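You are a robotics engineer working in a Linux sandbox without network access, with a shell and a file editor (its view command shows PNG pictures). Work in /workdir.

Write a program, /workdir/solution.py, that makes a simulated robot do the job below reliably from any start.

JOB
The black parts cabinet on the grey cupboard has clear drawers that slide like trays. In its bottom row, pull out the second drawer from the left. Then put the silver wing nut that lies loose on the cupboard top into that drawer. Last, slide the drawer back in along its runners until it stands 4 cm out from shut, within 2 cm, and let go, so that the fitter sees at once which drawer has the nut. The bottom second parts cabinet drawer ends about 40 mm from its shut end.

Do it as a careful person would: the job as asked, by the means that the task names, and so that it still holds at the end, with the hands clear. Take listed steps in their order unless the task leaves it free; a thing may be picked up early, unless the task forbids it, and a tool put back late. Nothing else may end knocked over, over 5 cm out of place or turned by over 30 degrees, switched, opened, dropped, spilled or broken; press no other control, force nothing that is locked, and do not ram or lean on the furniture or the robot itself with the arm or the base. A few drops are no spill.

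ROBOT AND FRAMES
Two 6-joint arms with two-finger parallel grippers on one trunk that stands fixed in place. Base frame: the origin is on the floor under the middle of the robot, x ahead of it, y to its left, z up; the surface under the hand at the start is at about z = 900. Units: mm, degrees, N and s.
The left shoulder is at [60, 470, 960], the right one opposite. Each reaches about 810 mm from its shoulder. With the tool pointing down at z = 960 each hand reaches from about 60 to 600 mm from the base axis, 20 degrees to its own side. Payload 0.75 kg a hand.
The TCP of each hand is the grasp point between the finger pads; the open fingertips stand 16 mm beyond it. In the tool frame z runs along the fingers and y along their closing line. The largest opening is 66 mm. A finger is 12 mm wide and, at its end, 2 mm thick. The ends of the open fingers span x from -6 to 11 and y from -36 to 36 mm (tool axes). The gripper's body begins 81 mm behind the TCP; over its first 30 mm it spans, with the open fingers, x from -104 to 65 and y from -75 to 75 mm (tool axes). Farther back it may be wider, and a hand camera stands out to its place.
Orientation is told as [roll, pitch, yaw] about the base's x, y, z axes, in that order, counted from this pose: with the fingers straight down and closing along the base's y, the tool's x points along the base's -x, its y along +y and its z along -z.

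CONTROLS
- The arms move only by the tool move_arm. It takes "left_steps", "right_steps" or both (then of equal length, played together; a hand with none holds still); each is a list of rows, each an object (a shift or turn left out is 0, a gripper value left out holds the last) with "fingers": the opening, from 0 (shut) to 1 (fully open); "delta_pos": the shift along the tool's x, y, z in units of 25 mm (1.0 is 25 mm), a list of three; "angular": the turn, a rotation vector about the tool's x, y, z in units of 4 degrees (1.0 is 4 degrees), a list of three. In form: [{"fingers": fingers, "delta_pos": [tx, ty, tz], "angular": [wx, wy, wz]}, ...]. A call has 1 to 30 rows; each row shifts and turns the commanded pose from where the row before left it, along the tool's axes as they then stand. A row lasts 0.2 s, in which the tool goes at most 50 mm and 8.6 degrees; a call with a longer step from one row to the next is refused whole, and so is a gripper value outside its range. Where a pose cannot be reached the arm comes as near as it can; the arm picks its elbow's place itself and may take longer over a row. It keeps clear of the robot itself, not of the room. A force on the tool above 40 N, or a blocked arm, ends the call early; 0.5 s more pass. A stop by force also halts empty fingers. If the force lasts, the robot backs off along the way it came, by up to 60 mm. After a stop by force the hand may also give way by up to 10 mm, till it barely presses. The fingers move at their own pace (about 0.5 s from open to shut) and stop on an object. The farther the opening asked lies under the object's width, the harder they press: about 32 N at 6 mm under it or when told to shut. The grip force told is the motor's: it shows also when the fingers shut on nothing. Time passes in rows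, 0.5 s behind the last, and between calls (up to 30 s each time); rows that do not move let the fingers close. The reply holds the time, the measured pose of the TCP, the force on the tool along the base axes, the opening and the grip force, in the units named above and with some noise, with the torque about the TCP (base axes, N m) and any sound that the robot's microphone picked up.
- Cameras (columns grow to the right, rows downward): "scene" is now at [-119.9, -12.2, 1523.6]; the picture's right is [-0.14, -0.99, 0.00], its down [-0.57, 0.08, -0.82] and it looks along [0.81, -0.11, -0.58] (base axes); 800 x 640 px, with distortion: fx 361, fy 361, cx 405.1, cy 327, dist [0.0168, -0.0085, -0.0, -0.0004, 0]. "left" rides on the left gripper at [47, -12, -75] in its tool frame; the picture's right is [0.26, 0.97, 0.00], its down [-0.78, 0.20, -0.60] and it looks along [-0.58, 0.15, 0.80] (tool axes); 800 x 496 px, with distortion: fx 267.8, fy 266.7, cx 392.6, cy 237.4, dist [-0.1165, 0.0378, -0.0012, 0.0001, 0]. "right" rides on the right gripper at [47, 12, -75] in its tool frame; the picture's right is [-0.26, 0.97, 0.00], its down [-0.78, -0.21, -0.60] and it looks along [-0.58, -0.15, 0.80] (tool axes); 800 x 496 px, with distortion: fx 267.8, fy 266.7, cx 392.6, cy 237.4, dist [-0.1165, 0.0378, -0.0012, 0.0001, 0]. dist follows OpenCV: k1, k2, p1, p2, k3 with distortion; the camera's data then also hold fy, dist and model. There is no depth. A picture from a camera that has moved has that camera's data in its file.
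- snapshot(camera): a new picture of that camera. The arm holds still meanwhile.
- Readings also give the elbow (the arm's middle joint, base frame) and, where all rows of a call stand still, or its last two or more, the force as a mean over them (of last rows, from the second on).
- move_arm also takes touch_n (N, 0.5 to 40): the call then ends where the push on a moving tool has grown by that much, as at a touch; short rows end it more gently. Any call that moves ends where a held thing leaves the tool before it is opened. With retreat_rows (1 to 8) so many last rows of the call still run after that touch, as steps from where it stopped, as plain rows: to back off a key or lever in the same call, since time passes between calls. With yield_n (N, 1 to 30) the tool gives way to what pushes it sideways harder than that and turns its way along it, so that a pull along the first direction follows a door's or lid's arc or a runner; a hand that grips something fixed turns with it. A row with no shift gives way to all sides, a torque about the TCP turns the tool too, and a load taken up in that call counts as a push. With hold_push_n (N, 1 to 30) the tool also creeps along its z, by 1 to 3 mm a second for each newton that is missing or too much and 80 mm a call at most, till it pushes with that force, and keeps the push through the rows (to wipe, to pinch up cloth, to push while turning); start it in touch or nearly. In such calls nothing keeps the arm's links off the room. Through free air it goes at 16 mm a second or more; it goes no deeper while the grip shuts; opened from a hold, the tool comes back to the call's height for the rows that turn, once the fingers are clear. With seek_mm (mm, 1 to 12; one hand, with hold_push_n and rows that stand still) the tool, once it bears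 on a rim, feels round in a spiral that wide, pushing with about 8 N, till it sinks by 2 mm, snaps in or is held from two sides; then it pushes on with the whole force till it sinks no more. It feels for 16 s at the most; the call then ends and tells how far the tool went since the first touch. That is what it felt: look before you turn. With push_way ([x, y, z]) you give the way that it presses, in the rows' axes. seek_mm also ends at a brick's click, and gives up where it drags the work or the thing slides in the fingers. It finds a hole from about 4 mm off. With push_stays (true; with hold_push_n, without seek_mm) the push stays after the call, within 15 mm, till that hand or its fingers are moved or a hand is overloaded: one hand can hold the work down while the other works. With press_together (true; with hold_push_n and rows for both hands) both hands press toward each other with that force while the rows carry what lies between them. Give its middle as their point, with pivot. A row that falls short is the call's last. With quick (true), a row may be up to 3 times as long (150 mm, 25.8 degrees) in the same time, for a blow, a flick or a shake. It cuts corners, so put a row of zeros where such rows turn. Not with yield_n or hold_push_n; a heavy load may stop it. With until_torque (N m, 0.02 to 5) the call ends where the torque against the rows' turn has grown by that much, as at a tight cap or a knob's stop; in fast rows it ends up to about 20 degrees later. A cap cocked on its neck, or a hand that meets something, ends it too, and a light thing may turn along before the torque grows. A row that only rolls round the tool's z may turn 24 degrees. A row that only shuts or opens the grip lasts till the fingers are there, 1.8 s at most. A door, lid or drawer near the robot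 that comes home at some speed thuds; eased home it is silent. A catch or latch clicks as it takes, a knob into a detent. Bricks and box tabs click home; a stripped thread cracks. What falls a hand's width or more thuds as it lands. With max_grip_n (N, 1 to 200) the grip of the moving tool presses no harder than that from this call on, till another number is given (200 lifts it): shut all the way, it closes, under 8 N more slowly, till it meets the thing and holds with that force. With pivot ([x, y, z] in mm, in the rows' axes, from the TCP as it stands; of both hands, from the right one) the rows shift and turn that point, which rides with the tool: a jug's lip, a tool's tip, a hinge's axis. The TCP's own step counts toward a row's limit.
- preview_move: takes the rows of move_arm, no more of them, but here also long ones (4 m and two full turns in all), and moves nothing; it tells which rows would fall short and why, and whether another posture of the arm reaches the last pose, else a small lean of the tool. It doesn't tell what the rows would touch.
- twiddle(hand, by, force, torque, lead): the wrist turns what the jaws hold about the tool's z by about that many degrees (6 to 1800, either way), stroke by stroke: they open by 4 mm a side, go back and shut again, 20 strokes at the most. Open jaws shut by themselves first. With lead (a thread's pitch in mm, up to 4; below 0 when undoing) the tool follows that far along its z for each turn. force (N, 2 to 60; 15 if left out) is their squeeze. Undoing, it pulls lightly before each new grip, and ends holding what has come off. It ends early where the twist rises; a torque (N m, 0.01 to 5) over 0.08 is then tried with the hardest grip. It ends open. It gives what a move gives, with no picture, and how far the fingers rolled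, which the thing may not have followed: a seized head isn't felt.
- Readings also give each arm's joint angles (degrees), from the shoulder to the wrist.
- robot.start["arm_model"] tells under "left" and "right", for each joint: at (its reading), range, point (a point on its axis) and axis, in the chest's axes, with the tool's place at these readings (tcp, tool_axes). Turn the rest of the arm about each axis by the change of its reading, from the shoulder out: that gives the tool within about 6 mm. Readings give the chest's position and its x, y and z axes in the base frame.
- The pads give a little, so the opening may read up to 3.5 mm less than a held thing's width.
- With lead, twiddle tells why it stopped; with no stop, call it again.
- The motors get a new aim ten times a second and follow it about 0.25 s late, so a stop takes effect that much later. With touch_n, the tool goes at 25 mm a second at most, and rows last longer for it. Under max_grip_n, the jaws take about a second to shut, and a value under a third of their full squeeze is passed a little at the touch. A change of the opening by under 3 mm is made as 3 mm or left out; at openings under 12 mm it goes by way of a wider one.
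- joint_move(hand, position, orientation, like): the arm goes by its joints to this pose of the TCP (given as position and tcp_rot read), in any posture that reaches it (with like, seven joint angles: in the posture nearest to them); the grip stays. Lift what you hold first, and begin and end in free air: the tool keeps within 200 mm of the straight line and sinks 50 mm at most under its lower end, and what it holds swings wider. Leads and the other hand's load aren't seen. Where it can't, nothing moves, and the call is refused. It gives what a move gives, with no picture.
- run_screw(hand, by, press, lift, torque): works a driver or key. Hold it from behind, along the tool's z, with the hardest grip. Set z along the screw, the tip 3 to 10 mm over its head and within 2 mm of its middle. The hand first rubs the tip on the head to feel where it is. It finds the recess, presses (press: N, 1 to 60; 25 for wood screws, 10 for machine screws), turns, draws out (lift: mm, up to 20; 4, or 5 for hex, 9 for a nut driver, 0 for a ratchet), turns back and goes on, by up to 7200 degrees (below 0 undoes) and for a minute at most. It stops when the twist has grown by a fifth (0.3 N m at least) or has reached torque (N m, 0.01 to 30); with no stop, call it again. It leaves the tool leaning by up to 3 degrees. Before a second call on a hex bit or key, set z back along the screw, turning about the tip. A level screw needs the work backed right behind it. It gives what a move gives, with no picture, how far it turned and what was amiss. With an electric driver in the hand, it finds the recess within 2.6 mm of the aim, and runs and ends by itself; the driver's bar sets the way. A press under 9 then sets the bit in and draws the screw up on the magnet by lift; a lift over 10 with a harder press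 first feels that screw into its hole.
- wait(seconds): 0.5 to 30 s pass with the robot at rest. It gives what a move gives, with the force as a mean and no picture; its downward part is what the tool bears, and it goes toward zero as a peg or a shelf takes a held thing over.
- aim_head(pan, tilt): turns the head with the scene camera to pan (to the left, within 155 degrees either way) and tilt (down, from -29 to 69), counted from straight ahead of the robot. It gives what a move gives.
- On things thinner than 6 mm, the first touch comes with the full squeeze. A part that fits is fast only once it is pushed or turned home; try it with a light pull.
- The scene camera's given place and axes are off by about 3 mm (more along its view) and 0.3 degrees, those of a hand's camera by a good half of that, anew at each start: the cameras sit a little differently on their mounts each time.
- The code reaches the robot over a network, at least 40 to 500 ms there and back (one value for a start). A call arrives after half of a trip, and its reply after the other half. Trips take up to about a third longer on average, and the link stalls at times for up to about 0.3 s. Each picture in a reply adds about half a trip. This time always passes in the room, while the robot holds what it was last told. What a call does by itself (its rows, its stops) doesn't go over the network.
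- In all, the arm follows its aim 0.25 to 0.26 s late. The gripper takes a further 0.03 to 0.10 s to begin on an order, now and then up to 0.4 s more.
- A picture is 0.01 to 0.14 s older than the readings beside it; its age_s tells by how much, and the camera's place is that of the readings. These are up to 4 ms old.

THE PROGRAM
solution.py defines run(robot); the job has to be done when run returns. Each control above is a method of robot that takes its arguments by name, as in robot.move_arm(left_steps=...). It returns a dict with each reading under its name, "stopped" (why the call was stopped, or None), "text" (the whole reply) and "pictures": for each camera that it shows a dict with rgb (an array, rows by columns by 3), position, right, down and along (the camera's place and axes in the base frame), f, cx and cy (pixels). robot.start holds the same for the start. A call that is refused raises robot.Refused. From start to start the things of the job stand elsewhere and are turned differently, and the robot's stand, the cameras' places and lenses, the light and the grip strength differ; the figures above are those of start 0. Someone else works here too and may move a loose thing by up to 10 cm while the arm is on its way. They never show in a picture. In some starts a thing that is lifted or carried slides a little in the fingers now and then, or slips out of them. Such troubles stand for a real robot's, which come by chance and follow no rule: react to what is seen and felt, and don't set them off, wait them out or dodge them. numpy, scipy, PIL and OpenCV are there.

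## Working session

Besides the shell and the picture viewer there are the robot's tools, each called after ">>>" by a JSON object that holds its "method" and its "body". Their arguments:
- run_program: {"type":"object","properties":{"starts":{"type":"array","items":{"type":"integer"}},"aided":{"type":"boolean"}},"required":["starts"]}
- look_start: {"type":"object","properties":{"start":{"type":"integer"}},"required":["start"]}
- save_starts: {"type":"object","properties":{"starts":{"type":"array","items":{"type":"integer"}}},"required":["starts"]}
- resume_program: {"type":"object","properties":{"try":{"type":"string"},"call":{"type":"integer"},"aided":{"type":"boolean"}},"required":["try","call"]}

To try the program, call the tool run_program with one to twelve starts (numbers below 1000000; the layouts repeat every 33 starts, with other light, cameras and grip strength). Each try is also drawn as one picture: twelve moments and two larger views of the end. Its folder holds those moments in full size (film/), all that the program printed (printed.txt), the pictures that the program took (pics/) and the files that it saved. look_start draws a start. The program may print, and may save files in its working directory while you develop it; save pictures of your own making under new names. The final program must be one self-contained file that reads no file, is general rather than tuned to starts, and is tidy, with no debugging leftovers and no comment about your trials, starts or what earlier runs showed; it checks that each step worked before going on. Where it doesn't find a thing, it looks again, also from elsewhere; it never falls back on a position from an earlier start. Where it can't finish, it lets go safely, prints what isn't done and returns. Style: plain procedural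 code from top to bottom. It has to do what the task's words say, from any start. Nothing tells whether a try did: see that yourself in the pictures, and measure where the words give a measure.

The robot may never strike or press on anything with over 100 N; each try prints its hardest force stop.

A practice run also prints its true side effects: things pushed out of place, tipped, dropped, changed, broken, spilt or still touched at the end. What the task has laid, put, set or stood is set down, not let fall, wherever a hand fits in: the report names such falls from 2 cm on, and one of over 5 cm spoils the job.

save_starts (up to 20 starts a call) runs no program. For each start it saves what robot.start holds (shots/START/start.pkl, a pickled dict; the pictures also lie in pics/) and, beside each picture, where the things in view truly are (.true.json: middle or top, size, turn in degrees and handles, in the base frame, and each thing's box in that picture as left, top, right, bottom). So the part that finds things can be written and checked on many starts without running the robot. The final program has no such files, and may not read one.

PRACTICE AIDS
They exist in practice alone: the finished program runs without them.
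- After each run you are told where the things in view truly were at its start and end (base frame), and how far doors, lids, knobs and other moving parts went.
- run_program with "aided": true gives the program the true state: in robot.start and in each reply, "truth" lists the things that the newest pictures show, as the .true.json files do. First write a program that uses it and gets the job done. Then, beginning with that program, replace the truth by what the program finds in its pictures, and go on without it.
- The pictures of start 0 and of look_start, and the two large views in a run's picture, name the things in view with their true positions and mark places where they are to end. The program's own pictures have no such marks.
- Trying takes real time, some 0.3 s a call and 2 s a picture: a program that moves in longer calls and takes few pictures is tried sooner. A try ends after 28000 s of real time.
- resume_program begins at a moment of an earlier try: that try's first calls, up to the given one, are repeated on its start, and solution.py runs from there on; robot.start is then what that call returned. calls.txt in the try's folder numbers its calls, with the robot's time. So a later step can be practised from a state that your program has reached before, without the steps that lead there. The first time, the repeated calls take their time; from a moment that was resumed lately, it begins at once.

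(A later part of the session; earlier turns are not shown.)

>>> {"method": "run_program", "body": {"starts": [111,112,113,114,117,119,121,122,124,125,128,130]}}

```text
start 111: the program ran to its end; ended at 150 s after 86 calls; force stops 0; side effects: none; picture: runs/014_start111/film.png
truly, at the start (base frame, mm): bottom second parts cabinet drawer middle [638.0, 18.0, 929.0], slid to 0.0 (shut 0.0, open 125.0); wing nut middle [332.0, -76.0, 910.0], turned -55.0 degrees; bottom second parts cabinet drawer inside top [640.0, 18.0, 912.0], turned -90.0 degrees; washer middle [615.0, 112.0, 1132.0], turned -76.0 degrees; nut middle [615.0, 22.0, 1135.0], turned -74.0 degrees; washer middle [614.0, -176.0, 1132.0], turned -70.0 degrees; nut middle [615.0, 119.0, 1062.0], turned -57.0 degrees; top left parts cabinet drawer middle [638.0, 115.0, 1148.0], slid to 0.0 (shut 0.0, open 125.0); top third parts cabinet drawer middle [638.0, -79.0, 1148.0], slid to 0.0 (shut 0.0, open 125.0); top second parts cabinet drawer middle [638.0, 18.0, 1148.0], slid to 0.0 (shut 0.0, open 125.0); second left parts cabinet drawer middle [638.0, 115.0, 1075.0], slid to 0.0 (shut 0.0, open 125.0); top right parts cabinet drawer middle [638.0, -176.0, 1148.0], slid to 0.0 (shut 0.0, open 125.0); second third parts cabinet drawer middle [638.0, -79.0, 1075.0], slid to 0.0 (shut 0.0, open 125.0); second second parts cabinet drawer middle [638.0, 18.0, 1075.0], slid to 0.0 (shut 0.0, open 125.0); second right parts cabinet drawer middle [638.0, -176.0, 1075.0], slid to 0.0 (shut 0.0, open 125.0); measuring jug middle [403.0, -435.0, 972.0], turned -70.0 degrees
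truly, at the end (base frame, mm): bottom second parts cabinet drawer middle [601.0, 18.0, 929.0], slid to 37.0 (shut 0.0, open 125.0); wing nut middle [606.0, 8.0, 921.0], turned -5.0 degrees; bottom second parts cabinet drawer inside top [602.0, 18.0, 912.0], turned -90.0 degrees; safety goggles middle [468.0, 480.0, 997.0], turned -100.0 degrees; measuring jug middle [403.0, -435.0, 972.0], turned -70.0 degrees; top tool cabinet drawer middle [419.0, 650.0, 872.0], slid to 0.0 (shut 0.0, open 375.0); torch middle [468.0, 800.0, 982.0], turned -70.0 degrees
truly, parts that move: bottom second parts cabinet drawer slides from 0 (shut) to 125 (open) mm: 0 at the start, 0 to 123 on the way, 37 at the end; top left parts cabinet drawer slides from 0 (shut) to 125 (open) mm: 0 at the start, 0 to 0 on the way, 0 at the end; top third parts cabinet drawer slides from 0 (shut) to 125 (open) mm: 0 at the start, 0 to 0 on the way, 0 at the end; top second parts cabinet drawer slides from 0 (shut) to 125 (open) mm: 0 at the start, 0 to 0 on the way, 0 at the end; second left parts cabinet drawer slides from 0 (shut) to 125 (open) mm: 0 at the start, 0 to 0 on the way, 0 at the end; top right parts cabinet drawer slides from 0 (shut) to 125 (open) mm: 0 at the start, 0 to 0 on the way, 0 at the end; second third parts cabinet drawer slides from 0 (shut) to 125 (open) mm: 0 at the start, 0 to 0 on the way, 0 at the end; second second parts cabinet drawer slides from 0 (shut) to 125 (open) mm: 0 at the start, 0 to 0 on the way, 0 at the end
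Done: the wing nut is in the drawer, which stands 39 mm out.

start 112: the program ran to its end; ended at 206 s after 119 calls; force stops 0; side effects: none; picture: runs/014_start112/film.png
truly, at the start (base frame, mm): bottom second parts cabinet drawer middle [638.0, 18.0, 929.0], slid to 0.0 (shut 0.0, open 125.0); wing nut middle [412.0, -118.0, 910.0], turned 44.0 degrees; bottom second parts cabinet drawer inside top [640.0, 18.0, 912.0], turned -90.0 degrees; measuring jug middle [403.0, -367.0, 972.0], turned -70.0 degrees; washer middle [615.0, 112.0, 1132.0], turned -76.0 degrees; washer middle [614.0, -176.0, 1132.0], turned -70.0 degrees; nut middle [615.0, 119.0, 1062.0], turned -57.0 degrees; nut middle [615.0, 22.0, 1135.0], turned -74.0 degrees; top left parts cabinet drawer middle [638.0, 115.0, 1148.0], slid to 0.0 (shut 0.0, open 125.0); second left parts cabinet drawer middle [638.0, 115.0, 1075.0], slid to 0.0 (shut 0.0, open 125.0); top right parts cabinet drawer middle [638.0, -176.0, 1148.0], slid to 0.0 (shut 0.0, open 125.0); top second parts cabinet drawer middle [638.0, 18.0, 1148.0], slid to 0.0 (shut 0.0, open 125.0); top third parts cabinet drawer middle [638.0, -79.0, 1148.0], slid to 0.0 (shut 0.0, open 125.0); second right parts cabinet drawer middle [638.0, -176.0, 1075.0], slid to 0.0 (shut 0.0, open 125.0); second second parts cabinet drawer middle [638.0, 18.0, 1075.0], slid to 0.0 (shut 0.0, open 125.0); washer middle [660.0, 116.0, 1132.0], turned -64.0 degrees
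truly, at the end (base frame, mm): bottom second parts cabinet drawer middle [598.0, 18.0, 929.0], slid to 40.1 (shut 0.0, open 125.0); wing nut middle [606.0, 4.0, 922.0], turned -18.0 degrees; bottom second parts cabinet drawer inside top [599.0, 18.0, 912.0], turned -90.0 degrees; safety goggles middle [468.0, 480.0, 997.0], turned -100.0 degrees; measuring jug middle [403.0, -367.0, 972.0], turned -70.0 degrees; top tool cabinet drawer middle [419.0, 650.0, 872.0], slid to 0.0 (shut 0.0, open 375.0); torch middle [468.0, 800.0, 982.0], turned -70.0 degrees
truly, parts that move: bottom second parts cabinet drawer slides from 0 (shut) to 125 (open) mm: 0 at the start, 0 to 124.8 on the way, 40.1 at the end; top left parts cabinet drawer slides from 0 (shut) to 125 (open) mm: 0 at the start, 0 to 0 on the way, 0 at the end; second left parts cabinet drawer slides from 0 (shut) to 125 (open) mm: 0 at the start, 0 to 0 on the way, 0 at the end; top right parts cabinet drawer slides from 0 (shut) to 125 (open) mm: 0 at the start, 0 to 0 on the way, 0 at the end; top second parts cabinet drawer slides from 0 (shut) to 125 (open) mm: 0 at the start, 0 to 0 on the way, 0 at the end; top third parts cabinet drawer slides from 0 (shut) to 125 (open) mm: 0 at the start, 0 to 0 on the way, 0 at the end; second right parts cabinet drawer slides from 0 (shut) to 125 (open) mm: 0 at the start, 0 to 0 on the way, 0 at the end; second second parts cabinet drawer slides from 0 (shut) to 125 (open) mm: 0 at the start, 0 to 0 on the way, 0 at the end
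Done: the wing nut is in the drawer, which stands 41 mm out.

start 113: the program ran to its end; ended at 147 s after 82 calls; force stops 0; side effects: none; picture: runs/014_start113/film.png
truly, at the start (base frame, mm): bottom second parts cabinet drawer middle [638.0, 19.0, 929.0], slid to 0.0 (shut 0.0, open 125.0); wing nut middle [359.0, -84.0, 910.0], turned 158.0 degrees; bottom second parts cabinet drawer inside top [640.0, 19.0, 912.0], turned -90.0 degrees; washer middle [614.0, 112.0, 1132.0], turned -76.0 degrees; washer middle [615.0, -176.0, 1132.0], turned -70.0 degrees; nut middle [614.0, 119.0, 1062.0], turned -57.0 degrees; nut middle [614.0, 22.0, 1135.0], turned -74.0 degrees; top left parts cabinet drawer middle [638.0, 116.0, 1148.0], slid to 0.0 (shut 0.0, open 125.0); top right parts cabinet drawer middle [638.0, -175.0, 1148.0], slid to 0.0 (shut 0.0, open 125.0); second left parts cabinet drawer middle [638.0, 116.0, 1075.0], slid to 0.0 (shut 0.0, open 125.0); top third parts cabinet drawer middle [638.0, -78.0, 1148.0], slid to 0.0 (shut 0.0, open 125.0); second right parts cabinet drawer middle [638.0, -175.0, 1075.0], slid to 0.0 (shut 0.0, open 125.0); top second parts cabinet drawer middle [638.0, 19.0, 1148.0], slid to 0.0 (shut 0.0, open 125.0); second third parts cabinet drawer middle [638.0, -78.0, 1075.0], slid to 0.0 (shut 0.0, open 125.0); washer middle [659.0, 117.0, 1132.0], turned -64.0 degrees; second second parts cabinet drawer middle [638.0, 19.0, 1075.0], slid to 0.0 (shut 0.0, open 125.0)
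truly, at the end (base frame, mm): bottom second parts cabinet drawer middle [598.0, 19.0, 929.0], slid to 39.4 (shut 0.0, open 125.0); wing nut middle [601.0, -3.0, 917.0], turned 132.0 degrees; bottom second parts cabinet drawer inside top [600.0, 19.0, 912.0], turned -90.0 degrees; safety goggles middle [468.0, 480.0, 997.0], turned -100.0 degrees; measuring jug middle [522.0, -400.0, 972.0], turned -70.0 degrees; top tool cabinet drawer middle [419.0, 650.0, 872.0], slid to 0.0 (shut 0.0, open 375.0); torch middle [468.0, 800.0, 982.0], turned -70.0 degrees
truly, parts that move: bottom second parts cabinet drawer slides from 0 (shut) to 125 (open) mm: 0 at the start, 0 to 124.8 on the way, 39.4 at the end; top left parts cabinet drawer slides from 0 (shut) to 125 (open) mm: 0 at the start, 0 to 0 on the way, 0 at the end; top right parts cabinet drawer slides from 0 (shut) to 125 (open) mm: 0 at the start, 0 to 0 on the way, 0 at the end; second left parts cabinet drawer slides from 0 (shut) to 125 (open) mm: 0 at the start, 0 to 0 on the way, 0 at the end; top third parts cabinet drawer slides from 0 (shut) to 125 (open) mm: 0 at the start, 0 to 0 on the way, 0 at the end; second right parts cabinet drawer slides from 0 (shut) to 125 (open) mm: 0 at the start, 0 to 0 on the way, 0 at the end; top second parts cabinet drawer slides from 0 (shut) to 125 (open) mm: 0 at the start, 0 to 0 on the way, 0 at the end; second third parts cabinet drawer slides from 0 (shut) to 125 (open) mm: 0 at the start, 0 to 0 on the way, 0 at the end
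Done: the wing nut is in the drawer, which stands 38 mm out.

start 114: the program ran to its end; ended at 133 s after 82 calls; force stops 0; side effects: none; picture: runs/014_start114/film.png
truly, at the start (base frame, mm): bottom second parts cabinet drawer middle [638.0, 68.0, 929.0], slid to 0.0 (shut 0.0, open 125.0); wing nut middle [394.0, 6.0, 910.0], turned 100.0 degrees; bottom second parts cabinet drawer inside top [640.0, 68.0, 912.0], turned -90.0 degrees; measuring jug middle [469.0, -350.0, 972.0], turned -70.0 degrees; washer middle [614.0, 162.0, 1132.0], turned -76.0 degrees; nut middle [614.0, 169.0, 1062.0], turned -57.0 degrees; nut middle [614.0, 72.0, 1135.0], turned -74.0 degrees; top left parts cabinet drawer middle [638.0, 166.0, 1148.0], slid to 0.0 (shut 0.0, open 125.0); second left parts cabinet drawer middle [638.0, 166.0, 1075.0], slid to 0.0 (shut 0.0, open 125.0); top second parts cabinet drawer middle [638.0, 68.0, 1148.0], slid to 0.0 (shut 0.0, open 125.0); washer middle [659.0, 167.0, 1132.0], turned -64.0 degrees; second second parts cabinet drawer middle [638.0, 68.0, 1075.0], slid to 0.0 (shut 0.0, open 125.0); nut middle [660.0, 166.0, 1062.0], turned -25.0 degrees; third left parts cabinet drawer middle [638.0, 166.0, 1002.0], slid to 0.0 (shut 0.0, open 125.0); nut middle [659.0, 69.0, 1135.0], turned -55.0 degrees; third second parts cabinet drawer middle [638.0, 68.0, 1002.0], slid to 0.0 (shut 0.0, open 125.0)
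truly, at the end (base frame, mm): bottom second parts cabinet drawer middle [599.0, 68.0, 929.0], slid to 38.8 (shut 0.0, open 125.0); wing nut middle [607.0, 73.0, 921.0], turned 179.0 degrees; bottom second parts cabinet drawer inside top [601.0, 68.0, 912.0], turned -90.0 degrees; safety goggles middle [468.0, 530.0, 997.0], turned -100.0 degrees; measuring jug middle [469.0, -350.0, 972.0], turned -70.0 degrees; top tool cabinet drawer middle [419.0, 700.0, 872.0], slid to 0.0 (shut 0.0, open 375.0)
truly, parts that move: bottom second parts cabinet drawer slides from 0 (shut) to 125 (open) mm: 0 at the start, 0 to 124.8 on the way, 38.8 at the end; top left parts cabinet drawer slides from 0 (shut) to 125 (open) mm: 0 at the start, 0 to 0 on the way, 0 at the end; second left parts cabinet drawer slides from 0 (shut) to 125 (open) mm: 0 at the start, 0 to 0 on the way, 0 at the end; top second parts cabinet drawer slides from 0 (shut) to 125 (open) mm: 0 at the start, 0 to 0 on the way, 0 at the end; second second parts cabinet drawer slides from 0 (shut) to 125 (open) mm: 0 at the start, 0 to 0 on the way, 0 at the end; third left parts cabinet drawer slides from 0 (shut) to 125 (open) mm: 0 at the start, 0 to 0 on the way, 0 at the end; third second parts cabinet drawer slides from 0 (shut) to 125 (open) mm: 0 at the start, 0 to 0 on the way, 0 at the end; top tool cabinet drawer slides from 0 (shut) to 375 (open) mm: 0 at the start, 0 to 0 on the way, 0 at the end
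Done: the wing nut is in the drawer, which stands 40 mm out.

start 117: the program ran to its end; ended at 118 s after 76 calls; force stops 0; side effects: none; picture: runs/014_start117/film.png
truly, at the start (base frame, mm): bottom second parts cabinet drawer middle [688.0, 68.0, 929.0], slid to 0.0 (shut 0.0, open 125.0); wing nut middle [419.0, -29.0, 910.0], turned 142.0 degrees; washer middle [665.0, 162.0, 1132.0], turned -76.0 degrees; nut middle [665.0, 169.0, 1062.0], turned -57.0 degrees; nut middle [665.0, 72.0, 1135.0], turned -74.0 degrees; top left parts cabinet drawer middle [688.0, 165.0, 1148.0], slid to 0.0 (shut 0.0, open 125.0); second left parts cabinet drawer middle [688.0, 165.0, 1075.0], slid to 0.0 (shut 0.0, open 125.0); top second parts cabinet drawer middle [688.0, 68.0, 1148.0], slid to 0.0 (shut 0.0, open 125.0); washer middle [664.0, -126.0, 1132.0], turned -70.0 degrees; second second parts cabinet drawer middle [688.0, 68.0, 1075.0], slid to 0.0 (shut 0.0, open 125.0); washer middle [710.0, 166.0, 1132.0], turned -64.0 degrees; third left parts cabinet drawer middle [688.0, 165.0, 1002.0], slid to 0.0 (shut 0.0, open 125.0); nut middle [710.0, 166.0, 1062.0], turned -25.0 degrees; measuring jug middle [555.0, -350.0, 972.0], turned -70.0 degrees; nut middle [710.0, 69.0, 1135.0], turned -55.0 degrees; top right parts cabinet drawer middle [688.0, -126.0, 1148.0], slid to 0.0 (shut 0.0, open 125.0)
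truly, at the end (base frame, mm): bottom second parts cabinet drawer middle [649.0, 68.0, 929.0], slid to 38.6 (shut 0.0, open 125.0); wing nut middle [648.0, 60.0, 921.0], turned 175.0 degrees; bottom second parts cabinet drawer inside top [651.0, 68.0, 912.0], turned -90.0 degrees; safety goggles middle [518.0, 530.0, 997.0], turned -100.0 degrees; measuring jug middle [555.0, -350.0, 972.0], turned -70.0 degrees; top tool cabinet drawer middle [469.0, 700.0, 872.0], slid to 0.0 (shut 0.0, open 375.0)
truly, parts that move: bottom second parts cabinet drawer slides from 0 (shut) to 125 (open) mm: 0 at the start, 0 to 123.9 on the way, 38.6 at the end; top left parts cabinet drawer slides from 0 (shut) to 125 (open) mm: 0 at the start, 0 to 0 on the way, 0 at the end; second left parts cabinet drawer slides from 0 (shut) to 125 (open) mm: 0 at the start, 0 to 0 on the way, 0 at the end; top second parts cabinet drawer slides from 0 (shut) to 125 (open) mm: 0 at the start, 0 to 0 on the way, 0 at the end; second second parts cabinet drawer slides from 0 (shut) to 125 (open) mm: 0 at the start, 0 to 0 on the way, 0 at the end; third left parts cabinet drawer slides from 0 (shut) to 125 (open) mm: 0 at the start, 0 to 0 on the way, 0 at the end; top right parts cabinet drawer slides from 0 (shut) to 125 (open) mm: 0 at the start, 0 to 0 on the way, 0 at the end; top third parts cabinet drawer slides from 0 (shut) to 125 (open) mm: 0 at the start, 0 to 0 on the way, 0 at the end
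Done: the wing nut is in the drawer, which stands 40 mm out.

start 119: the program ran to its end; ended at 311 s after 100 calls; force stops 0; side effects: none; picture: runs/014_start119/film.png
truly, at the start (base frame, mm): bottom second parts cabinet drawer middle [638.0, -382.0, 929.0], slid to 0.0 (shut 0.0, open 125.0); wing nut middle [373.0, -485.0, 910.0], turned 160.0 degrees; bottom second parts cabinet drawer inside top [639.0, -382.0, 912.0], turned -90.0 degrees; torch middle [468.0, 400.0, 982.0], turned -70.0 degrees; nut middle [614.0, -378.0, 1135.0], turned -74.0 degrees; washer middle [614.0, -288.0, 1132.0], turned -76.0 degrees; top second parts cabinet drawer middle [638.0, -382.0, 1148.0], slid to 0.0 (shut 0.0, open 125.0); nut middle [614.0, -281.0, 1062.0], turned -57.0 degrees; second second parts cabinet drawer middle [638.0, -382.0, 1075.0], slid to 0.0 (shut 0.0, open 125.0); top left parts cabinet drawer middle [638.0, -285.0, 1148.0], slid to 0.0 (shut 0.0, open 125.0); top third parts cabinet drawer middle [638.0, -479.0, 1148.0], slid to 0.0 (shut 0.0, open 125.0); nut middle [659.0, -381.0, 1135.0], turned -55.0 degrees; second left parts cabinet drawer middle [638.0, -285.0, 1075.0], slid to 0.0 (shut 0.0, open 125.0); second third parts cabinet drawer middle [638.0, -479.0, 1075.0], slid to 0.0 (shut 0.0, open 125.0); third second parts cabinet drawer middle [638.0, -382.0, 1002.0], slid to 0.0 (shut 0.0, open 125.0); washer middle [659.0, -284.0, 1132.0], turned -64.0 degrees
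truly, at the end (base frame, mm): bottom second parts cabinet drawer middle [513.0, -382.0, 929.0], slid to 124.8 (shut 0.0, open 125.0); wing nut middle [434.0, -476.0, 910.0], turned 157.0 degrees; bottom second parts cabinet drawer inside top [515.0, -382.0, 912.0], turned -90.0 degrees; torch middle [468.0, 400.0, 982.0], turned -70.0 degrees; nut middle [614.0, -378.0, 1135.0], turned -74.0 degrees; washer middle [614.0, -576.0, 1132.0], turned -70.0 degrees; top third parts cabinet drawer middle [638.0, -479.0, 1148.0], slid to 0.0 (shut 0.0, open 125.0); top second parts cabinet drawer middle [638.0, -382.0, 1148.0], slid to 0.0 (shut 0.0, open 125.0); second third parts cabinet drawer middle [638.0, -479.0, 1075.0], slid to 0.0 (shut 0.0, open 125.0); top right parts cabinet drawer middle [638.0, -576.0, 1148.0], slid to 0.0 (shut 0.0, open 125.0); washer middle [614.0, -288.0, 1132.0], turned -76.0 degrees; second second parts cabinet drawer middle [638.0, -382.0, 1075.0], slid to 0.0 (shut 0.0, open 125.0); top tool cabinet drawer middle [419.0, 250.0, 872.0], slid to 0.0 (shut 0.0, open 375.0); second right parts cabinet drawer middle [638.0, -576.0, 1075.0], slid to 0.0 (shut 0.0, open 125.0); nut middle [659.0, -381.0, 1135.0], turned -55.0 degrees; third third parts cabinet drawer middle [638.0, -479.0, 1002.0], slid to 0.0 (shut 0.0, open 125.0)
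truly, parts that move: bottom second parts cabinet drawer slides from 0 (shut) to 125 (open) mm: 0 at the start, 0 to 124.8 on the way, 124.8 at the end; top second parts cabinet drawer slides from 0 (shut) to 125 (open) mm: 0 at the start, 0 to 0 on the way, 0 at the end; second second parts cabinet drawer slides from 0 (shut) to 125 (open) mm: 0 at the start, 0 to 0 on the way, 0 at the end; top left parts cabinet drawer slides from 0 (shut) to 125 (open) mm: 0 at the start, 0 to 0 on the way, 0 at the end; top third parts cabinet drawer slides from 0 (shut) to 125 (open) mm: 0 at the start, 0 to 0 on the way, 0 at the end; second left parts cabinet drawer slides from 0 (shut) to 125 (open) mm: 0 at the start, 0 to 0 on the way, 0 at the end; second third parts cabinet drawer slides from 0 (shut) to 125 (open) mm: 0 at the start, 0 to 0 on the way, 0 at the end; third second parts cabinet drawer slides from 0 (shut) to 125 (open) mm: 0 at the start, 0 to 0 on the way, 0 at the end
Not done: laying the wing nut in the drawer and leaving the drawer 40 mm out (the wing nut could not be brought into the drawer).

start 121: the program ran to its end; ended at 204 s after 115 calls; force stops 0; side effects: none; picture: runs/014_start121/film.png
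truly, at the start (base frame, mm): bottom second parts cabinet drawer middle [638.0, 68.0, 929.0], slid to 0.0 (shut 0.0, open 125.0); wing nut middle [323.0, -103.0, 910.0], turned 52.0 degrees; bottom second parts cabinet drawer inside top [640.0, 68.0, 912.0], turned -90.0 degrees; washer middle [615.0, -126.0, 1132.0], turned -70.0 degrees; washer middle [614.0, 162.0, 1132.0], turned -76.0 degrees; nut middle [614.0, 72.0, 1135.0], turned -74.0 degrees; nut middle [614.0, 169.0, 1062.0], turned -57.0 degrees; top right parts cabinet drawer middle [638.0, -125.0, 1148.0], slid to 0.0 (shut 0.0, open 125.0); top third parts cabinet drawer middle [638.0, -29.0, 1148.0], slid to 0.0 (shut 0.0, open 125.0); second right parts cabinet drawer middle [638.0, -125.0, 1075.0], slid to 0.0 (shut 0.0, open 125.0); second third parts cabinet drawer middle [638.0, -29.0, 1075.0], slid to 0.0 (shut 0.0, open 125.0); measuring jug middle [472.0, -350.0, 972.0], turned -70.0 degrees; top left parts cabinet drawer middle [638.0, 166.0, 1148.0], slid to 0.0 (shut 0.0, open 125.0); top second parts cabinet drawer middle [638.0, 68.0, 1148.0], slid to 0.0 (shut 0.0, open 125.0); second left parts cabinet drawer middle [638.0, 166.0, 1075.0], slid to 0.0 (shut 0.0, open 125.0); second second parts cabinet drawer middle [638.0, 68.0, 1075.0], slid to 0.0 (shut 0.0, open 125.0)
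truly, at the end (base frame, mm): bottom second parts cabinet drawer middle [602.0, 68.0, 929.0], slid to 36.2 (shut 0.0, open 125.0); wing nut middle [595.0, 72.0, 921.0], turned 29.0 degrees; bottom second parts cabinet drawer inside top [603.0, 68.0, 912.0], turned -90.0 degrees; safety goggles middle [468.0, 530.0, 997.0], turned -100.0 degrees; measuring jug middle [472.0, -350.0, 972.0], turned -70.0 degrees; top tool cabinet drawer middle [419.0, 700.0, 872.0], slid to 0.0 (shut 0.0, open 375.0)
truly, parts that move: bottom second parts cabinet drawer slides from 0 (shut) to 125 (open) mm: 0 at the start, 0 to 121.6 on the way, 36.2 at the end; top right parts cabinet drawer slides from 0 (shut) to 125 (open) mm: 0 at the start, 0 to 0 on the way, 0 at the end; top third parts cabinet drawer slides from 0 (shut) to 125 (open) mm: 0 at the start, 0 to 0 on the way, 0 at the end; second right parts cabinet drawer slides from 0 (shut) to 125 (open) mm: 0 at the start, 0 to 0 on the way, 0 at the end; second third parts cabinet drawer slides from 0 (shut) to 125 (open) mm: 0 at the start, 0 to 0 on the way, 0 at the end; top left parts cabinet drawer slides from 0 (shut) to 125 (open) mm: 0 at the start, 0 to 0 on the way, 0 at the end; top second parts cabinet drawer slides from 0 (shut) to 125 (open) mm: 0 at the start, 0 to 0 on the way, 0 at the end; second left parts cabinet drawer slides from 0 (shut) to 125 (open) mm: 0 at the start, 0 to 0 on the way, 0 at the end
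Done: the wing nut is in the drawer, which stands 40 mm out.

start 122: the program ran to its end; ended at 164 s after 95 calls; force stops 0; side effects: none; picture: runs/014_start122/film.png
truly, at the start (base frame, mm): bottom second parts cabinet drawer middle [688.0, 68.0, 929.0], slid to 0.0 (shut 0.0, open 125.0); wing nut middle [369.0, -20.0, 910.0], turned -64.0 degrees; bottom second parts cabinet drawer inside top [690.0, 68.0, 912.0], turned -90.0 degrees; measuring jug middle [453.0, -312.0, 972.0], turned -70.0 degrees; washer middle [665.0, -126.0, 1132.0], turned -70.0 degrees; top right parts cabinet drawer middle [688.0, -125.0, 1148.0], slid to 0.0 (shut 0.0, open 125.0); washer middle [664.0, 162.0, 1132.0], turned -76.0 degrees; nut middle [664.0, 72.0, 1135.0], turned -74.0 degrees; top third parts cabinet drawer middle [688.0, -29.0, 1148.0], slid to 0.0 (shut 0.0, open 125.0); second right parts cabinet drawer middle [688.0, -125.0, 1075.0], slid to 0.0 (shut 0.0, open 125.0); second third parts cabinet drawer middle [688.0, -29.0, 1075.0], slid to 0.0 (shut 0.0, open 125.0); nut middle [664.0, 169.0, 1062.0], turned -57.0 degrees; washer middle [710.0, -123.0, 1132.0], turned -60.0 degrees; top left parts cabinet drawer middle [688.0, 166.0, 1148.0], slid to 0.0 (shut 0.0, open 125.0); top second parts cabinet drawer middle [688.0, 68.0, 1148.0], slid to 0.0 (shut 0.0, open 125.0); third right parts cabinet drawer middle [688.0, -125.0, 1002.0], slid to 0.0 (shut 0.0, open 125.0)
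truly, at the end (base frame, mm): bottom second parts cabinet drawer middle [652.0, 68.0, 929.0], slid to 35.8 (shut 0.0, open 125.0); wing nut middle [658.0, 58.0, 921.0], turned -1.0 degrees; bottom second parts cabinet drawer inside top [654.0, 68.0, 912.0], turned -90.0 degrees; safety goggles middle [518.0, 530.0, 997.0], turned -100.0 degrees; measuring jug middle [453.0, -312.0, 972.0], turned -70.0 degrees; top tool cabinet drawer middle [469.0, 700.0, 872.0], slid to 0.0 (shut 0.0, open 375.0)
truly, parts that move: bottom second parts cabinet drawer slides from 0 (shut) to 125 (open) mm: 0 at the start, 0 to 123.9 on the way, 35.8 at the end; top right parts cabinet drawer slides from 0 (shut) to 125 (open) mm: 0 at the start, 0 to 0 on the way, 0 at the end; top third parts cabinet drawer slides from 0 (shut) to 125 (open) mm: 0 at the start, 0 to 0 on the way, 0 at the end; second right parts cabinet drawer slides from 0 (shut) to 125 (open) mm: 0 at the start, 0 to 0 on the way, 0 at the end; second third parts cabinet drawer slides from 0 (shut) to 125 (open) mm: 0 at the start, 0 to 0 on the way, 0 at the end; top left parts cabinet drawer slides from 0 (shut) to 125 (open) mm: 0 at the start, 0 to 0 on the way, 0 at the end; top second parts cabinet drawer slides from 0 (shut) to 125 (open) mm: 0 at the start, 0 to 0 on the way, 0 at the end; third right parts cabinet drawer slides from 0 (shut) to 125 (open) mm: 0 at the start, 0 to 0 on the way, 0 at the end
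Done: the wing nut is in the drawer, which stands 39 mm out.

start 124: the program ran to its end; ended at 127 s after 82 calls; force stops 0; side effects: none; picture: runs/014_start124/film.png
truly, at the start (base frame, mm): bottom second parts cabinet drawer middle [638.0, 68.0, 929.0], slid to 0.0 (shut 0.0, open 125.0); wing nut middle [366.0, 24.0, 910.0], turned -15.0 degrees; bottom second parts cabinet drawer inside top [640.0, 68.0, 912.0], turned -90.0 degrees; measuring jug middle [346.0, -350.0, 972.0], turned -70.0 degrees; washer middle [615.0, -126.0, 1132.0], turned -70.0 degrees; top right parts cabinet drawer middle [638.0, -125.0, 1148.0], slid to 0.0 (shut 0.0, open 125.0); washer middle [614.0, 162.0, 1132.0], turned -76.0 degrees; top third parts cabinet drawer middle [638.0, -29.0, 1148.0], slid to 0.0 (shut 0.0, open 125.0); nut middle [614.0, 72.0, 1135.0], turned -74.0 degrees; second right parts cabinet drawer middle [638.0, -125.0, 1075.0], slid to 0.0 (shut 0.0, open 125.0); second third parts cabinet drawer middle [638.0, -29.0, 1075.0], slid to 0.0 (shut 0.0, open 125.0); nut middle [614.0, 169.0, 1062.0], turned -57.0 degrees; washer middle [660.0, -123.0, 1132.0], turned -60.0 degrees; top left parts cabinet drawer middle [638.0, 166.0, 1148.0], slid to 0.0 (shut 0.0, open 125.0); top second parts cabinet drawer middle [638.0, 68.0, 1148.0], slid to 0.0 (shut 0.0, open 125.0); third right parts cabinet drawer middle [638.0, -125.0, 1002.0], slid to 0.0 (shut 0.0, open 125.0)
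truly, at the end (base frame, mm): bottom second parts cabinet drawer middle [600.0, 68.0, 929.0], slid to 37.8 (shut 0.0, open 125.0); wing nut middle [604.0, 74.0, 921.0], turned 1.0 degrees; bottom second parts cabinet drawer inside top [602.0, 68.0, 912.0], turned -90.0 degrees; safety goggles middle [468.0, 530.0, 997.0], turned -100.0 degrees; measuring jug middle [346.0, -350.0, 972.0], turned -70.0 degrees; top tool cabinet drawer middle [419.0, 700.0, 872.0], slid to 0.0 (shut 0.0, open 375.0)
truly, parts that move: bottom second parts cabinet drawer slides from 0 (shut) to 125 (open) mm: 0 at the start, 0 to 124.8 on the way, 37.8 at the end; top right parts cabinet drawer slides from 0 (shut) to 125 (open) mm: 0 at the start, 0 to 0 on the way, 0 at the end; top third parts cabinet drawer slides from 0 (shut) to 125 (open) mm: 0 at the start, 0 to 0 on the way, 0 at the end; second right parts cabinet drawer slides from 0 (shut) to 125 (open) mm: 0 at the start, 0 to 0 on the way, 0 at the end; second third parts cabinet drawer slides from 0 (shut) to 125 (open) mm: 0 at the start, 0 to 0 on the way, 0 at the end; top left parts cabinet drawer slides from 0 (shut) to 125 (open) mm: 0 at the start, 0 to 0 on the way, 0 at the end; top second parts cabinet drawer slides from 0 (shut) to 125 (open) mm: 0 at the start, 0 to 0 on the way, 0 at the end; third right parts cabinet drawer slides from 0 (shut) to 125 (open) mm: 0 at the start, 0 to 0 on the way, 0 at the end
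Done: the wing nut is in the drawer, which stands 41 mm out.

start 125: the program ran to its end; ended at 128 s after 86 calls; force stops 0; side effects: none; picture: runs/014_start125/film.png
truly, at the start (base frame, mm): bottom second parts cabinet drawer middle [638.0, 68.0, 929.0], slid to 0.0 (shut 0.0, open 125.0); wing nut middle [385.0, -44.0, 910.0], turned -49.0 degrees; bottom second parts cabinet drawer inside top [640.0, 68.0, 912.0], turned -90.0 degrees; washer middle [615.0, -126.0, 1132.0], turned -70.0 degrees; washer middle [614.0, 162.0, 1132.0], turned -76.0 degrees; nut middle [614.0, 72.0, 1135.0], turned -74.0 degrees; top right parts cabinet drawer middle [638.0, -125.0, 1148.0], slid to 0.0 (shut 0.0, open 125.0); top third parts cabinet drawer middle [638.0, -29.0, 1148.0], slid to 0.0 (shut 0.0, open 125.0); nut middle [614.0, 169.0, 1062.0], turned -57.0 degrees; second right parts cabinet drawer middle [638.0, -125.0, 1075.0], slid to 0.0 (shut 0.0, open 125.0); second third parts cabinet drawer middle [638.0, -29.0, 1075.0], slid to 0.0 (shut 0.0, open 125.0); top left parts cabinet drawer middle [638.0, 166.0, 1148.0], slid to 0.0 (shut 0.0, open 125.0); top second parts cabinet drawer middle [638.0, 68.0, 1148.0], slid to 0.0 (shut 0.0, open 125.0); washer middle [660.0, -123.0, 1132.0], turned -60.0 degrees; second left parts cabinet drawer middle [638.0, 166.0, 1075.0], slid to 0.0 (shut 0.0, open 125.0); second second parts cabinet drawer middle [638.0, 68.0, 1075.0], slid to 0.0 (shut 0.0, open 125.0)
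truly, at the end (base frame, mm): bottom second parts cabinet drawer middle [598.0, 68.0, 929.0], slid to 39.8 (shut 0.0, open 125.0); wing nut middle [609.0, 75.0, 921.0], turned -3.0 degrees; bottom second parts cabinet drawer inside top [600.0, 68.0, 912.0], turned -90.0 degrees; safety goggles middle [468.0, 530.0, 997.0], turned -100.0 degrees; measuring jug middle [544.0, -350.0, 972.0], turned -70.0 degrees; top tool cabinet drawer middle [419.0, 700.0, 872.0], slid to 0.0 (shut 0.0, open 375.0)
truly, parts that move: bottom second parts cabinet drawer slides from 0 (shut) to 125 (open) mm: 0 at the start, 0 to 124.8 on the way, 39.8 at the end; top right parts cabinet drawer slides from 0 (shut) to 125 (open) mm: 0 at the start, 0 to 0 on the way, 0 at the end; top third parts cabinet drawer slides from 0 (shut) to 125 (open) mm: 0 at the start, 0 to 0 on the way, 0 at the end; second right parts cabinet drawer slides from 0 (shut) to 125 (open) mm: 0 at the start, 0 to 0 on the way, 0 at the end; second third parts cabinet drawer slides from 0 (shut) to 125 (open) mm: 0 at the start, 0 to 0 on the way, 0 at the end; top left parts cabinet drawer slides from 0 (shut) to 125 (open) mm: 0 at the start, 0 to 0 on the way, 0 at the end; top second parts cabinet drawer slides from 0 (shut) to 125 (open) mm: 0 at the start, 0 to 0 on the way, 0 at the end; second left parts cabinet drawer slides from 0 (shut) to 125 (open) mm: 0 at the start, 0 to 0 on the way, 0 at the end
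Done: the wing nut is in the drawer, which stands 40 mm out.

start 128: the program ran to its end; ended at 189 s after 128 calls; force stops 0; side effects: none; picture: runs/014_start128/film.png
truly, at the start (base frame, mm): bottom second parts cabinet drawer middle [688.0, 68.0, 929.0], slid to 0.0 (shut 0.0, open 125.0); wing nut middle [421.0, -74.0, 910.0], turned -118.0 degrees; bottom second parts cabinet drawer inside top [690.0, 68.0, 912.0], turned -90.0 degrees; measuring jug middle [527.0, -350.0, 972.0], turned -70.0 degrees; washer middle [664.0, 162.0, 1132.0], turned -76.0 degrees; nut middle [664.0, 72.0, 1135.0], turned -74.0 degrees; nut middle [664.0, 169.0, 1062.0], turned -57.0 degrees; top left parts cabinet drawer middle [688.0, 166.0, 1148.0], slid to 0.0 (shut 0.0, open 125.0); top second parts cabinet drawer middle [688.0, 68.0, 1148.0], slid to 0.0 (shut 0.0, open 125.0); second left parts cabinet drawer middle [688.0, 166.0, 1075.0], slid to 0.0 (shut 0.0, open 125.0); second second parts cabinet drawer middle [688.0, 68.0, 1075.0], slid to 0.0 (shut 0.0, open 125.0); washer middle [709.0, 167.0, 1132.0], turned -64.0 degrees
truly, at the end (base frame, mm): bottom second parts cabinet drawer middle [648.0, 68.0, 929.0], slid to 39.6 (shut 0.0, open 125.0); wing nut middle [657.0, 58.0, 921.0], turned 177.0 degrees; bottom second parts cabinet drawer inside top [650.0, 68.0, 912.0], turned -90.0 degrees; safety goggles middle [518.0, 530.0, 997.0], turned -100.0 degrees; measuring jug middle [527.0, -350.0, 972.0], turned -70.0 degrees; top tool cabinet drawer middle [469.0, 700.0, 872.0], slid to 0.0 (shut 0.0, open 375.0)
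truly, parts that move: bottom second parts cabinet drawer slides from 0 (shut) to 125 (open) mm: 0 at the start, 0 to 124.8 on the way, 39.6 at the end; top left parts cabinet drawer slides from 0 (shut) to 125 (open) mm: 0 at the start, 0 to 0 on the way, 0 at the end; top second parts cabinet drawer slides from 0 (shut) to 125 (open) mm: 0 at the start, 0 to 0 on the way, 0 at the end; second left parts cabinet drawer slides from 0 (shut) to 125 (open) mm: 0 at the start, 0 to 0 on the way, 0 at the end; second second parts cabinet drawer slides from 0 (shut) to 125 (open) mm: 0 at the start, 0 to 0 on the way, 0 at the end; top tool cabinet drawer slides from 0 (shut) to 375 (open) mm: 0 at the start, 0 to 0 on the way, 0 at the end; third left parts cabinet drawer slides from 0 (shut) to 125 (open) mm: 0 at the start, 0 to 0 on the way, 0 at the end; third second parts cabinet drawer slides from 0 (shut) to 125 (open) mm: 0 at the start, 0 to 0 on the way, 0 at the end
Done: the wing nut is in the drawer, which stands 40 mm out.

start 130: the program ran to its end; ended at 215 s after 133 calls; force stops 0; side effects: none; picture: runs/014_start130/film.png
truly, at the start (base frame, mm): bottom second parts cabinet drawer middle [638.0, 18.0, 929.0], slid to 0.0 (shut 0.0, open 125.0); wing nut middle [365.0, -128.0, 910.0], turned 24.0 degrees; bottom second parts cabinet drawer inside top [640.0, 18.0, 912.0], turned -90.0 degrees; washer middle [615.0, 112.0, 1132.0], turned -76.0 degrees; washer middle [614.0, -176.0, 1132.0], turned -70.0 degrees; nut middle [615.0, 119.0, 1062.0], turned -57.0 degrees; nut middle [615.0, 22.0, 1135.0], turned -74.0 degrees; top left parts cabinet drawer middle [638.0, 115.0, 1148.0], slid to 0.0 (shut 0.0, open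 125.0); measuring jug middle [463.0, -400.0, 972.0], turned -70.0 degrees; top right parts cabinet drawer middle [638.0, -176.0, 1148.0], slid to 0.0 (shut 0.0, open 125.0); top third parts cabinet drawer middle [638.0, -79.0, 1148.0], slid to 0.0 (shut 0.0, open 125.0); second left parts cabinet drawer middle [638.0, 115.0, 1075.0], slid to 0.0 (shut 0.0, open 125.0); second right parts cabinet drawer middle [638.0, -176.0, 1075.0], slid to 0.0 (shut 0.0, open 125.0); second third parts cabinet drawer middle [638.0, -79.0, 1075.0], slid to 0.0 (shut 0.0, open 125.0); top second parts cabinet drawer middle [638.0, 18.0, 1148.0], slid to 0.0 (shut 0.0, open 125.0); washer middle [660.0, 116.0, 1132.0], turned -64.0 degrees
truly, at the end (base frame, mm): bottom second parts cabinet drawer middle [601.0, 18.0, 929.0], slid to 37.4 (shut 0.0, open 125.0); wing nut middle [597.0, 8.0, 921.0], turned -2.0 degrees; bottom second parts cabinet drawer inside top [602.0, 18.0, 912.0], turned -90.0 degrees; safety goggles middle [468.0, 480.0, 997.0], turned -100.0 degrees; measuring jug middle [463.0, -400.0, 972.0], turned -70.0 degrees; top tool cabinet drawer middle [419.0, 650.0, 872.0], slid to 0.0 (shut 0.0, open 375.0)
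truly, parts that move: bottom second parts cabinet drawer slides from 0 (shut) to 125 (open) mm: 0 at the start, 0 to 124.8 on the way, 37.4 at the end; top left parts cabinet drawer slides from 0 (shut) to 125 (open) mm: 0 at the start, 0 to 0 on the way, 0 at the end; top right parts cabinet drawer slides from 0 (shut) to 125 (open) mm: 0 at the start, 0 to 0 on the way, 0 at the end; top third parts cabinet drawer slides from 0 (shut) to 125 (open) mm: 0 at the start, 0 to 0 on the way, 0 at the end; second left parts cabinet drawer slides from 0 (shut) to 125 (open) mm: 0 at the start, 0 to 0 on the way, 0 at the end; second right parts cabinet drawer slides from 0 (shut) to 125 (open) mm: 0 at the start, 0 to 0 on the way, 0 at the end; second third parts cabinet drawer slides from 0 (shut) to 125 (open) mm: 0 at the start, 0 to 0 on the way, 0 at the end; top second parts cabinet drawer slides from 0 (shut) to 125 (open) mm: 0 at the start, 0 to 0 on the way, 0 at the end
Done: the wing nut is in the drawer, which stands 40 mm out.
```

```bash
cd /workdir && ls runs/014_start119 runs/014_start119/pics | head -80; cut -c1-150 runs/014_start119/calls.txt | head -110
```

```text
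runs/014_start119:
calls.txt
film
film.png
pics
printed.txt
solution.py

runs/014_start119/pics:
000_left.json
000_left.png
000_right.json
000_right.png
000_scene.json
000_scene.png
004_scene.json
004_scene.png
006_scene.json
006_scene.png
009_right.json
009_right.png
011_right.json
011_right.png
015_right.json
015_right.png
021_right.json
021_right.png
023_right.json
023_right.png
030_scene.json
030_scene.png
033_right.json
033_right.png
036_scene.json
036_scene.png
039_right.json
039_right.png
043_scene.json
043_scene.png
046_right.json
046_right.png
050_scene.json
050_scene.png
053_right.json
053_right.png
057_scene.json
057_scene.png
060_right.json
060_right.png
064_scene.json
064_scene.png
067_right.json
067_right.png
070_scene.json
070_scene.png
073_right.json
073_right.png
076_scene.json
076_scene.png
079_right.json
079_right.png
082_scene.json
082_scene.png
085_right.json
085_right.png
088_scene.json
088_scene.png
091_right.json
091_right.png
094_scene.json
094_scene.png
096_right.json
096_right.png
100_scene.json
100_scene.png
102_right.json
102_right.png
106_scene.json
106_scene.png
108_right.json
1 1.0 s move_arm
2 2.4 s move_arm
3 3.9 s aim_head
4 3.9 s snapshot
5 7.7 s aim_head
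6 7.8 s snapshot
7 15.1 s move_arm
8 15.2 s snapshot
9 18.9 s move_arm
10 19.0 s snapshot
11 20.9 s move_arm
12 21.7 s move_arm
13 21.8 s snapshot
14 23.4 s move_arm
15 24.2 s move_arm
16 25.6 s move_arm
17 29.8 s move_arm
18 29.9 s snapshot
19 31.1 s move_arm
20 31.2 s snapshot
21 33.9 s move_arm
22 35.3 s move_arm
23 40.9 s move_arm
24 42.0 s aim_head
25 42.1 s snapshot
26 51.0 s move_arm
27 51.1 s snapshot
28 54.6 s move_arm
29 55.7 s aim_head
30 55.7 s snapshot
31 66.8 s move_arm
32 66.9 s snapshot
33 72.6 s move_arm
34 73.7 s aim_head
35 73.8 s snapshot
36 85.7 s move_arm
37 85.7 s snapshot
38 91.3 s move_arm
39 92.4 s aim_head
40 92.5 s snapshot
41 104.0 s move_arm
42 104.1 s snapshot
43 109.6 s move_arm
44 110.7 s aim_head
45 110.8 s snapshot
46 122.2 s move_arm
47 122.2 s snapshot
48 127.8 s move_arm
49 128.9 s aim_head
50 129.0 s snapshot
51 140.0 s move_arm
52 140.1 s snapshot
53 145.7 s move_arm
54 146.8 s aim_head
55 146.9 s snapshot
56 159.1 s move_arm
57 159.2 s snapshot
58 164.7 s move_arm
59 165.7 s aim_head
60 165.8 s snapshot
61 177.1 s move_arm
62 177.1 s snapshot
63 182.6 s move_arm
64 183.8 s aim_head
65 183.9 s snapshot
66 194.8 s move_arm
67 194.9 s snapshot
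68 200.4 s move_arm
69 201.5 s aim_head
70 201.6 s snapshot
71 213.2 s move_arm
72 213.3 s snapshot
73 218.9 s move_arm
74 220.0 s aim_head
75 220.1 s snapshot
76 230.5 s move_arm
77 230.6 s snapshot
78 236.1 s move_arm
79 237.2 s aim_head
80 237.3 s snapshot
81 248.0 s move_arm
82 248.1 s snapshot
83 253.6 s move_arm
84 254.7 s aim_head
85 254.8 s snapshot
86 265.9 s move_arm
87 265.9 s snapshot
88 271.3 s move_arm
89 272.4 s aim_head
90 272.4 s snapshot
91 283.0 s move_arm
92 283.1 s snapshot
93 288.6 s move_arm
94 289.7 s aim_head
95 289.8 s snapshot
96 302.1 s move_arm
97 302.2 s snapshot
98 303.8 s move_arm
99 306.1 s move_arm
100 311.1 s move_arm
```

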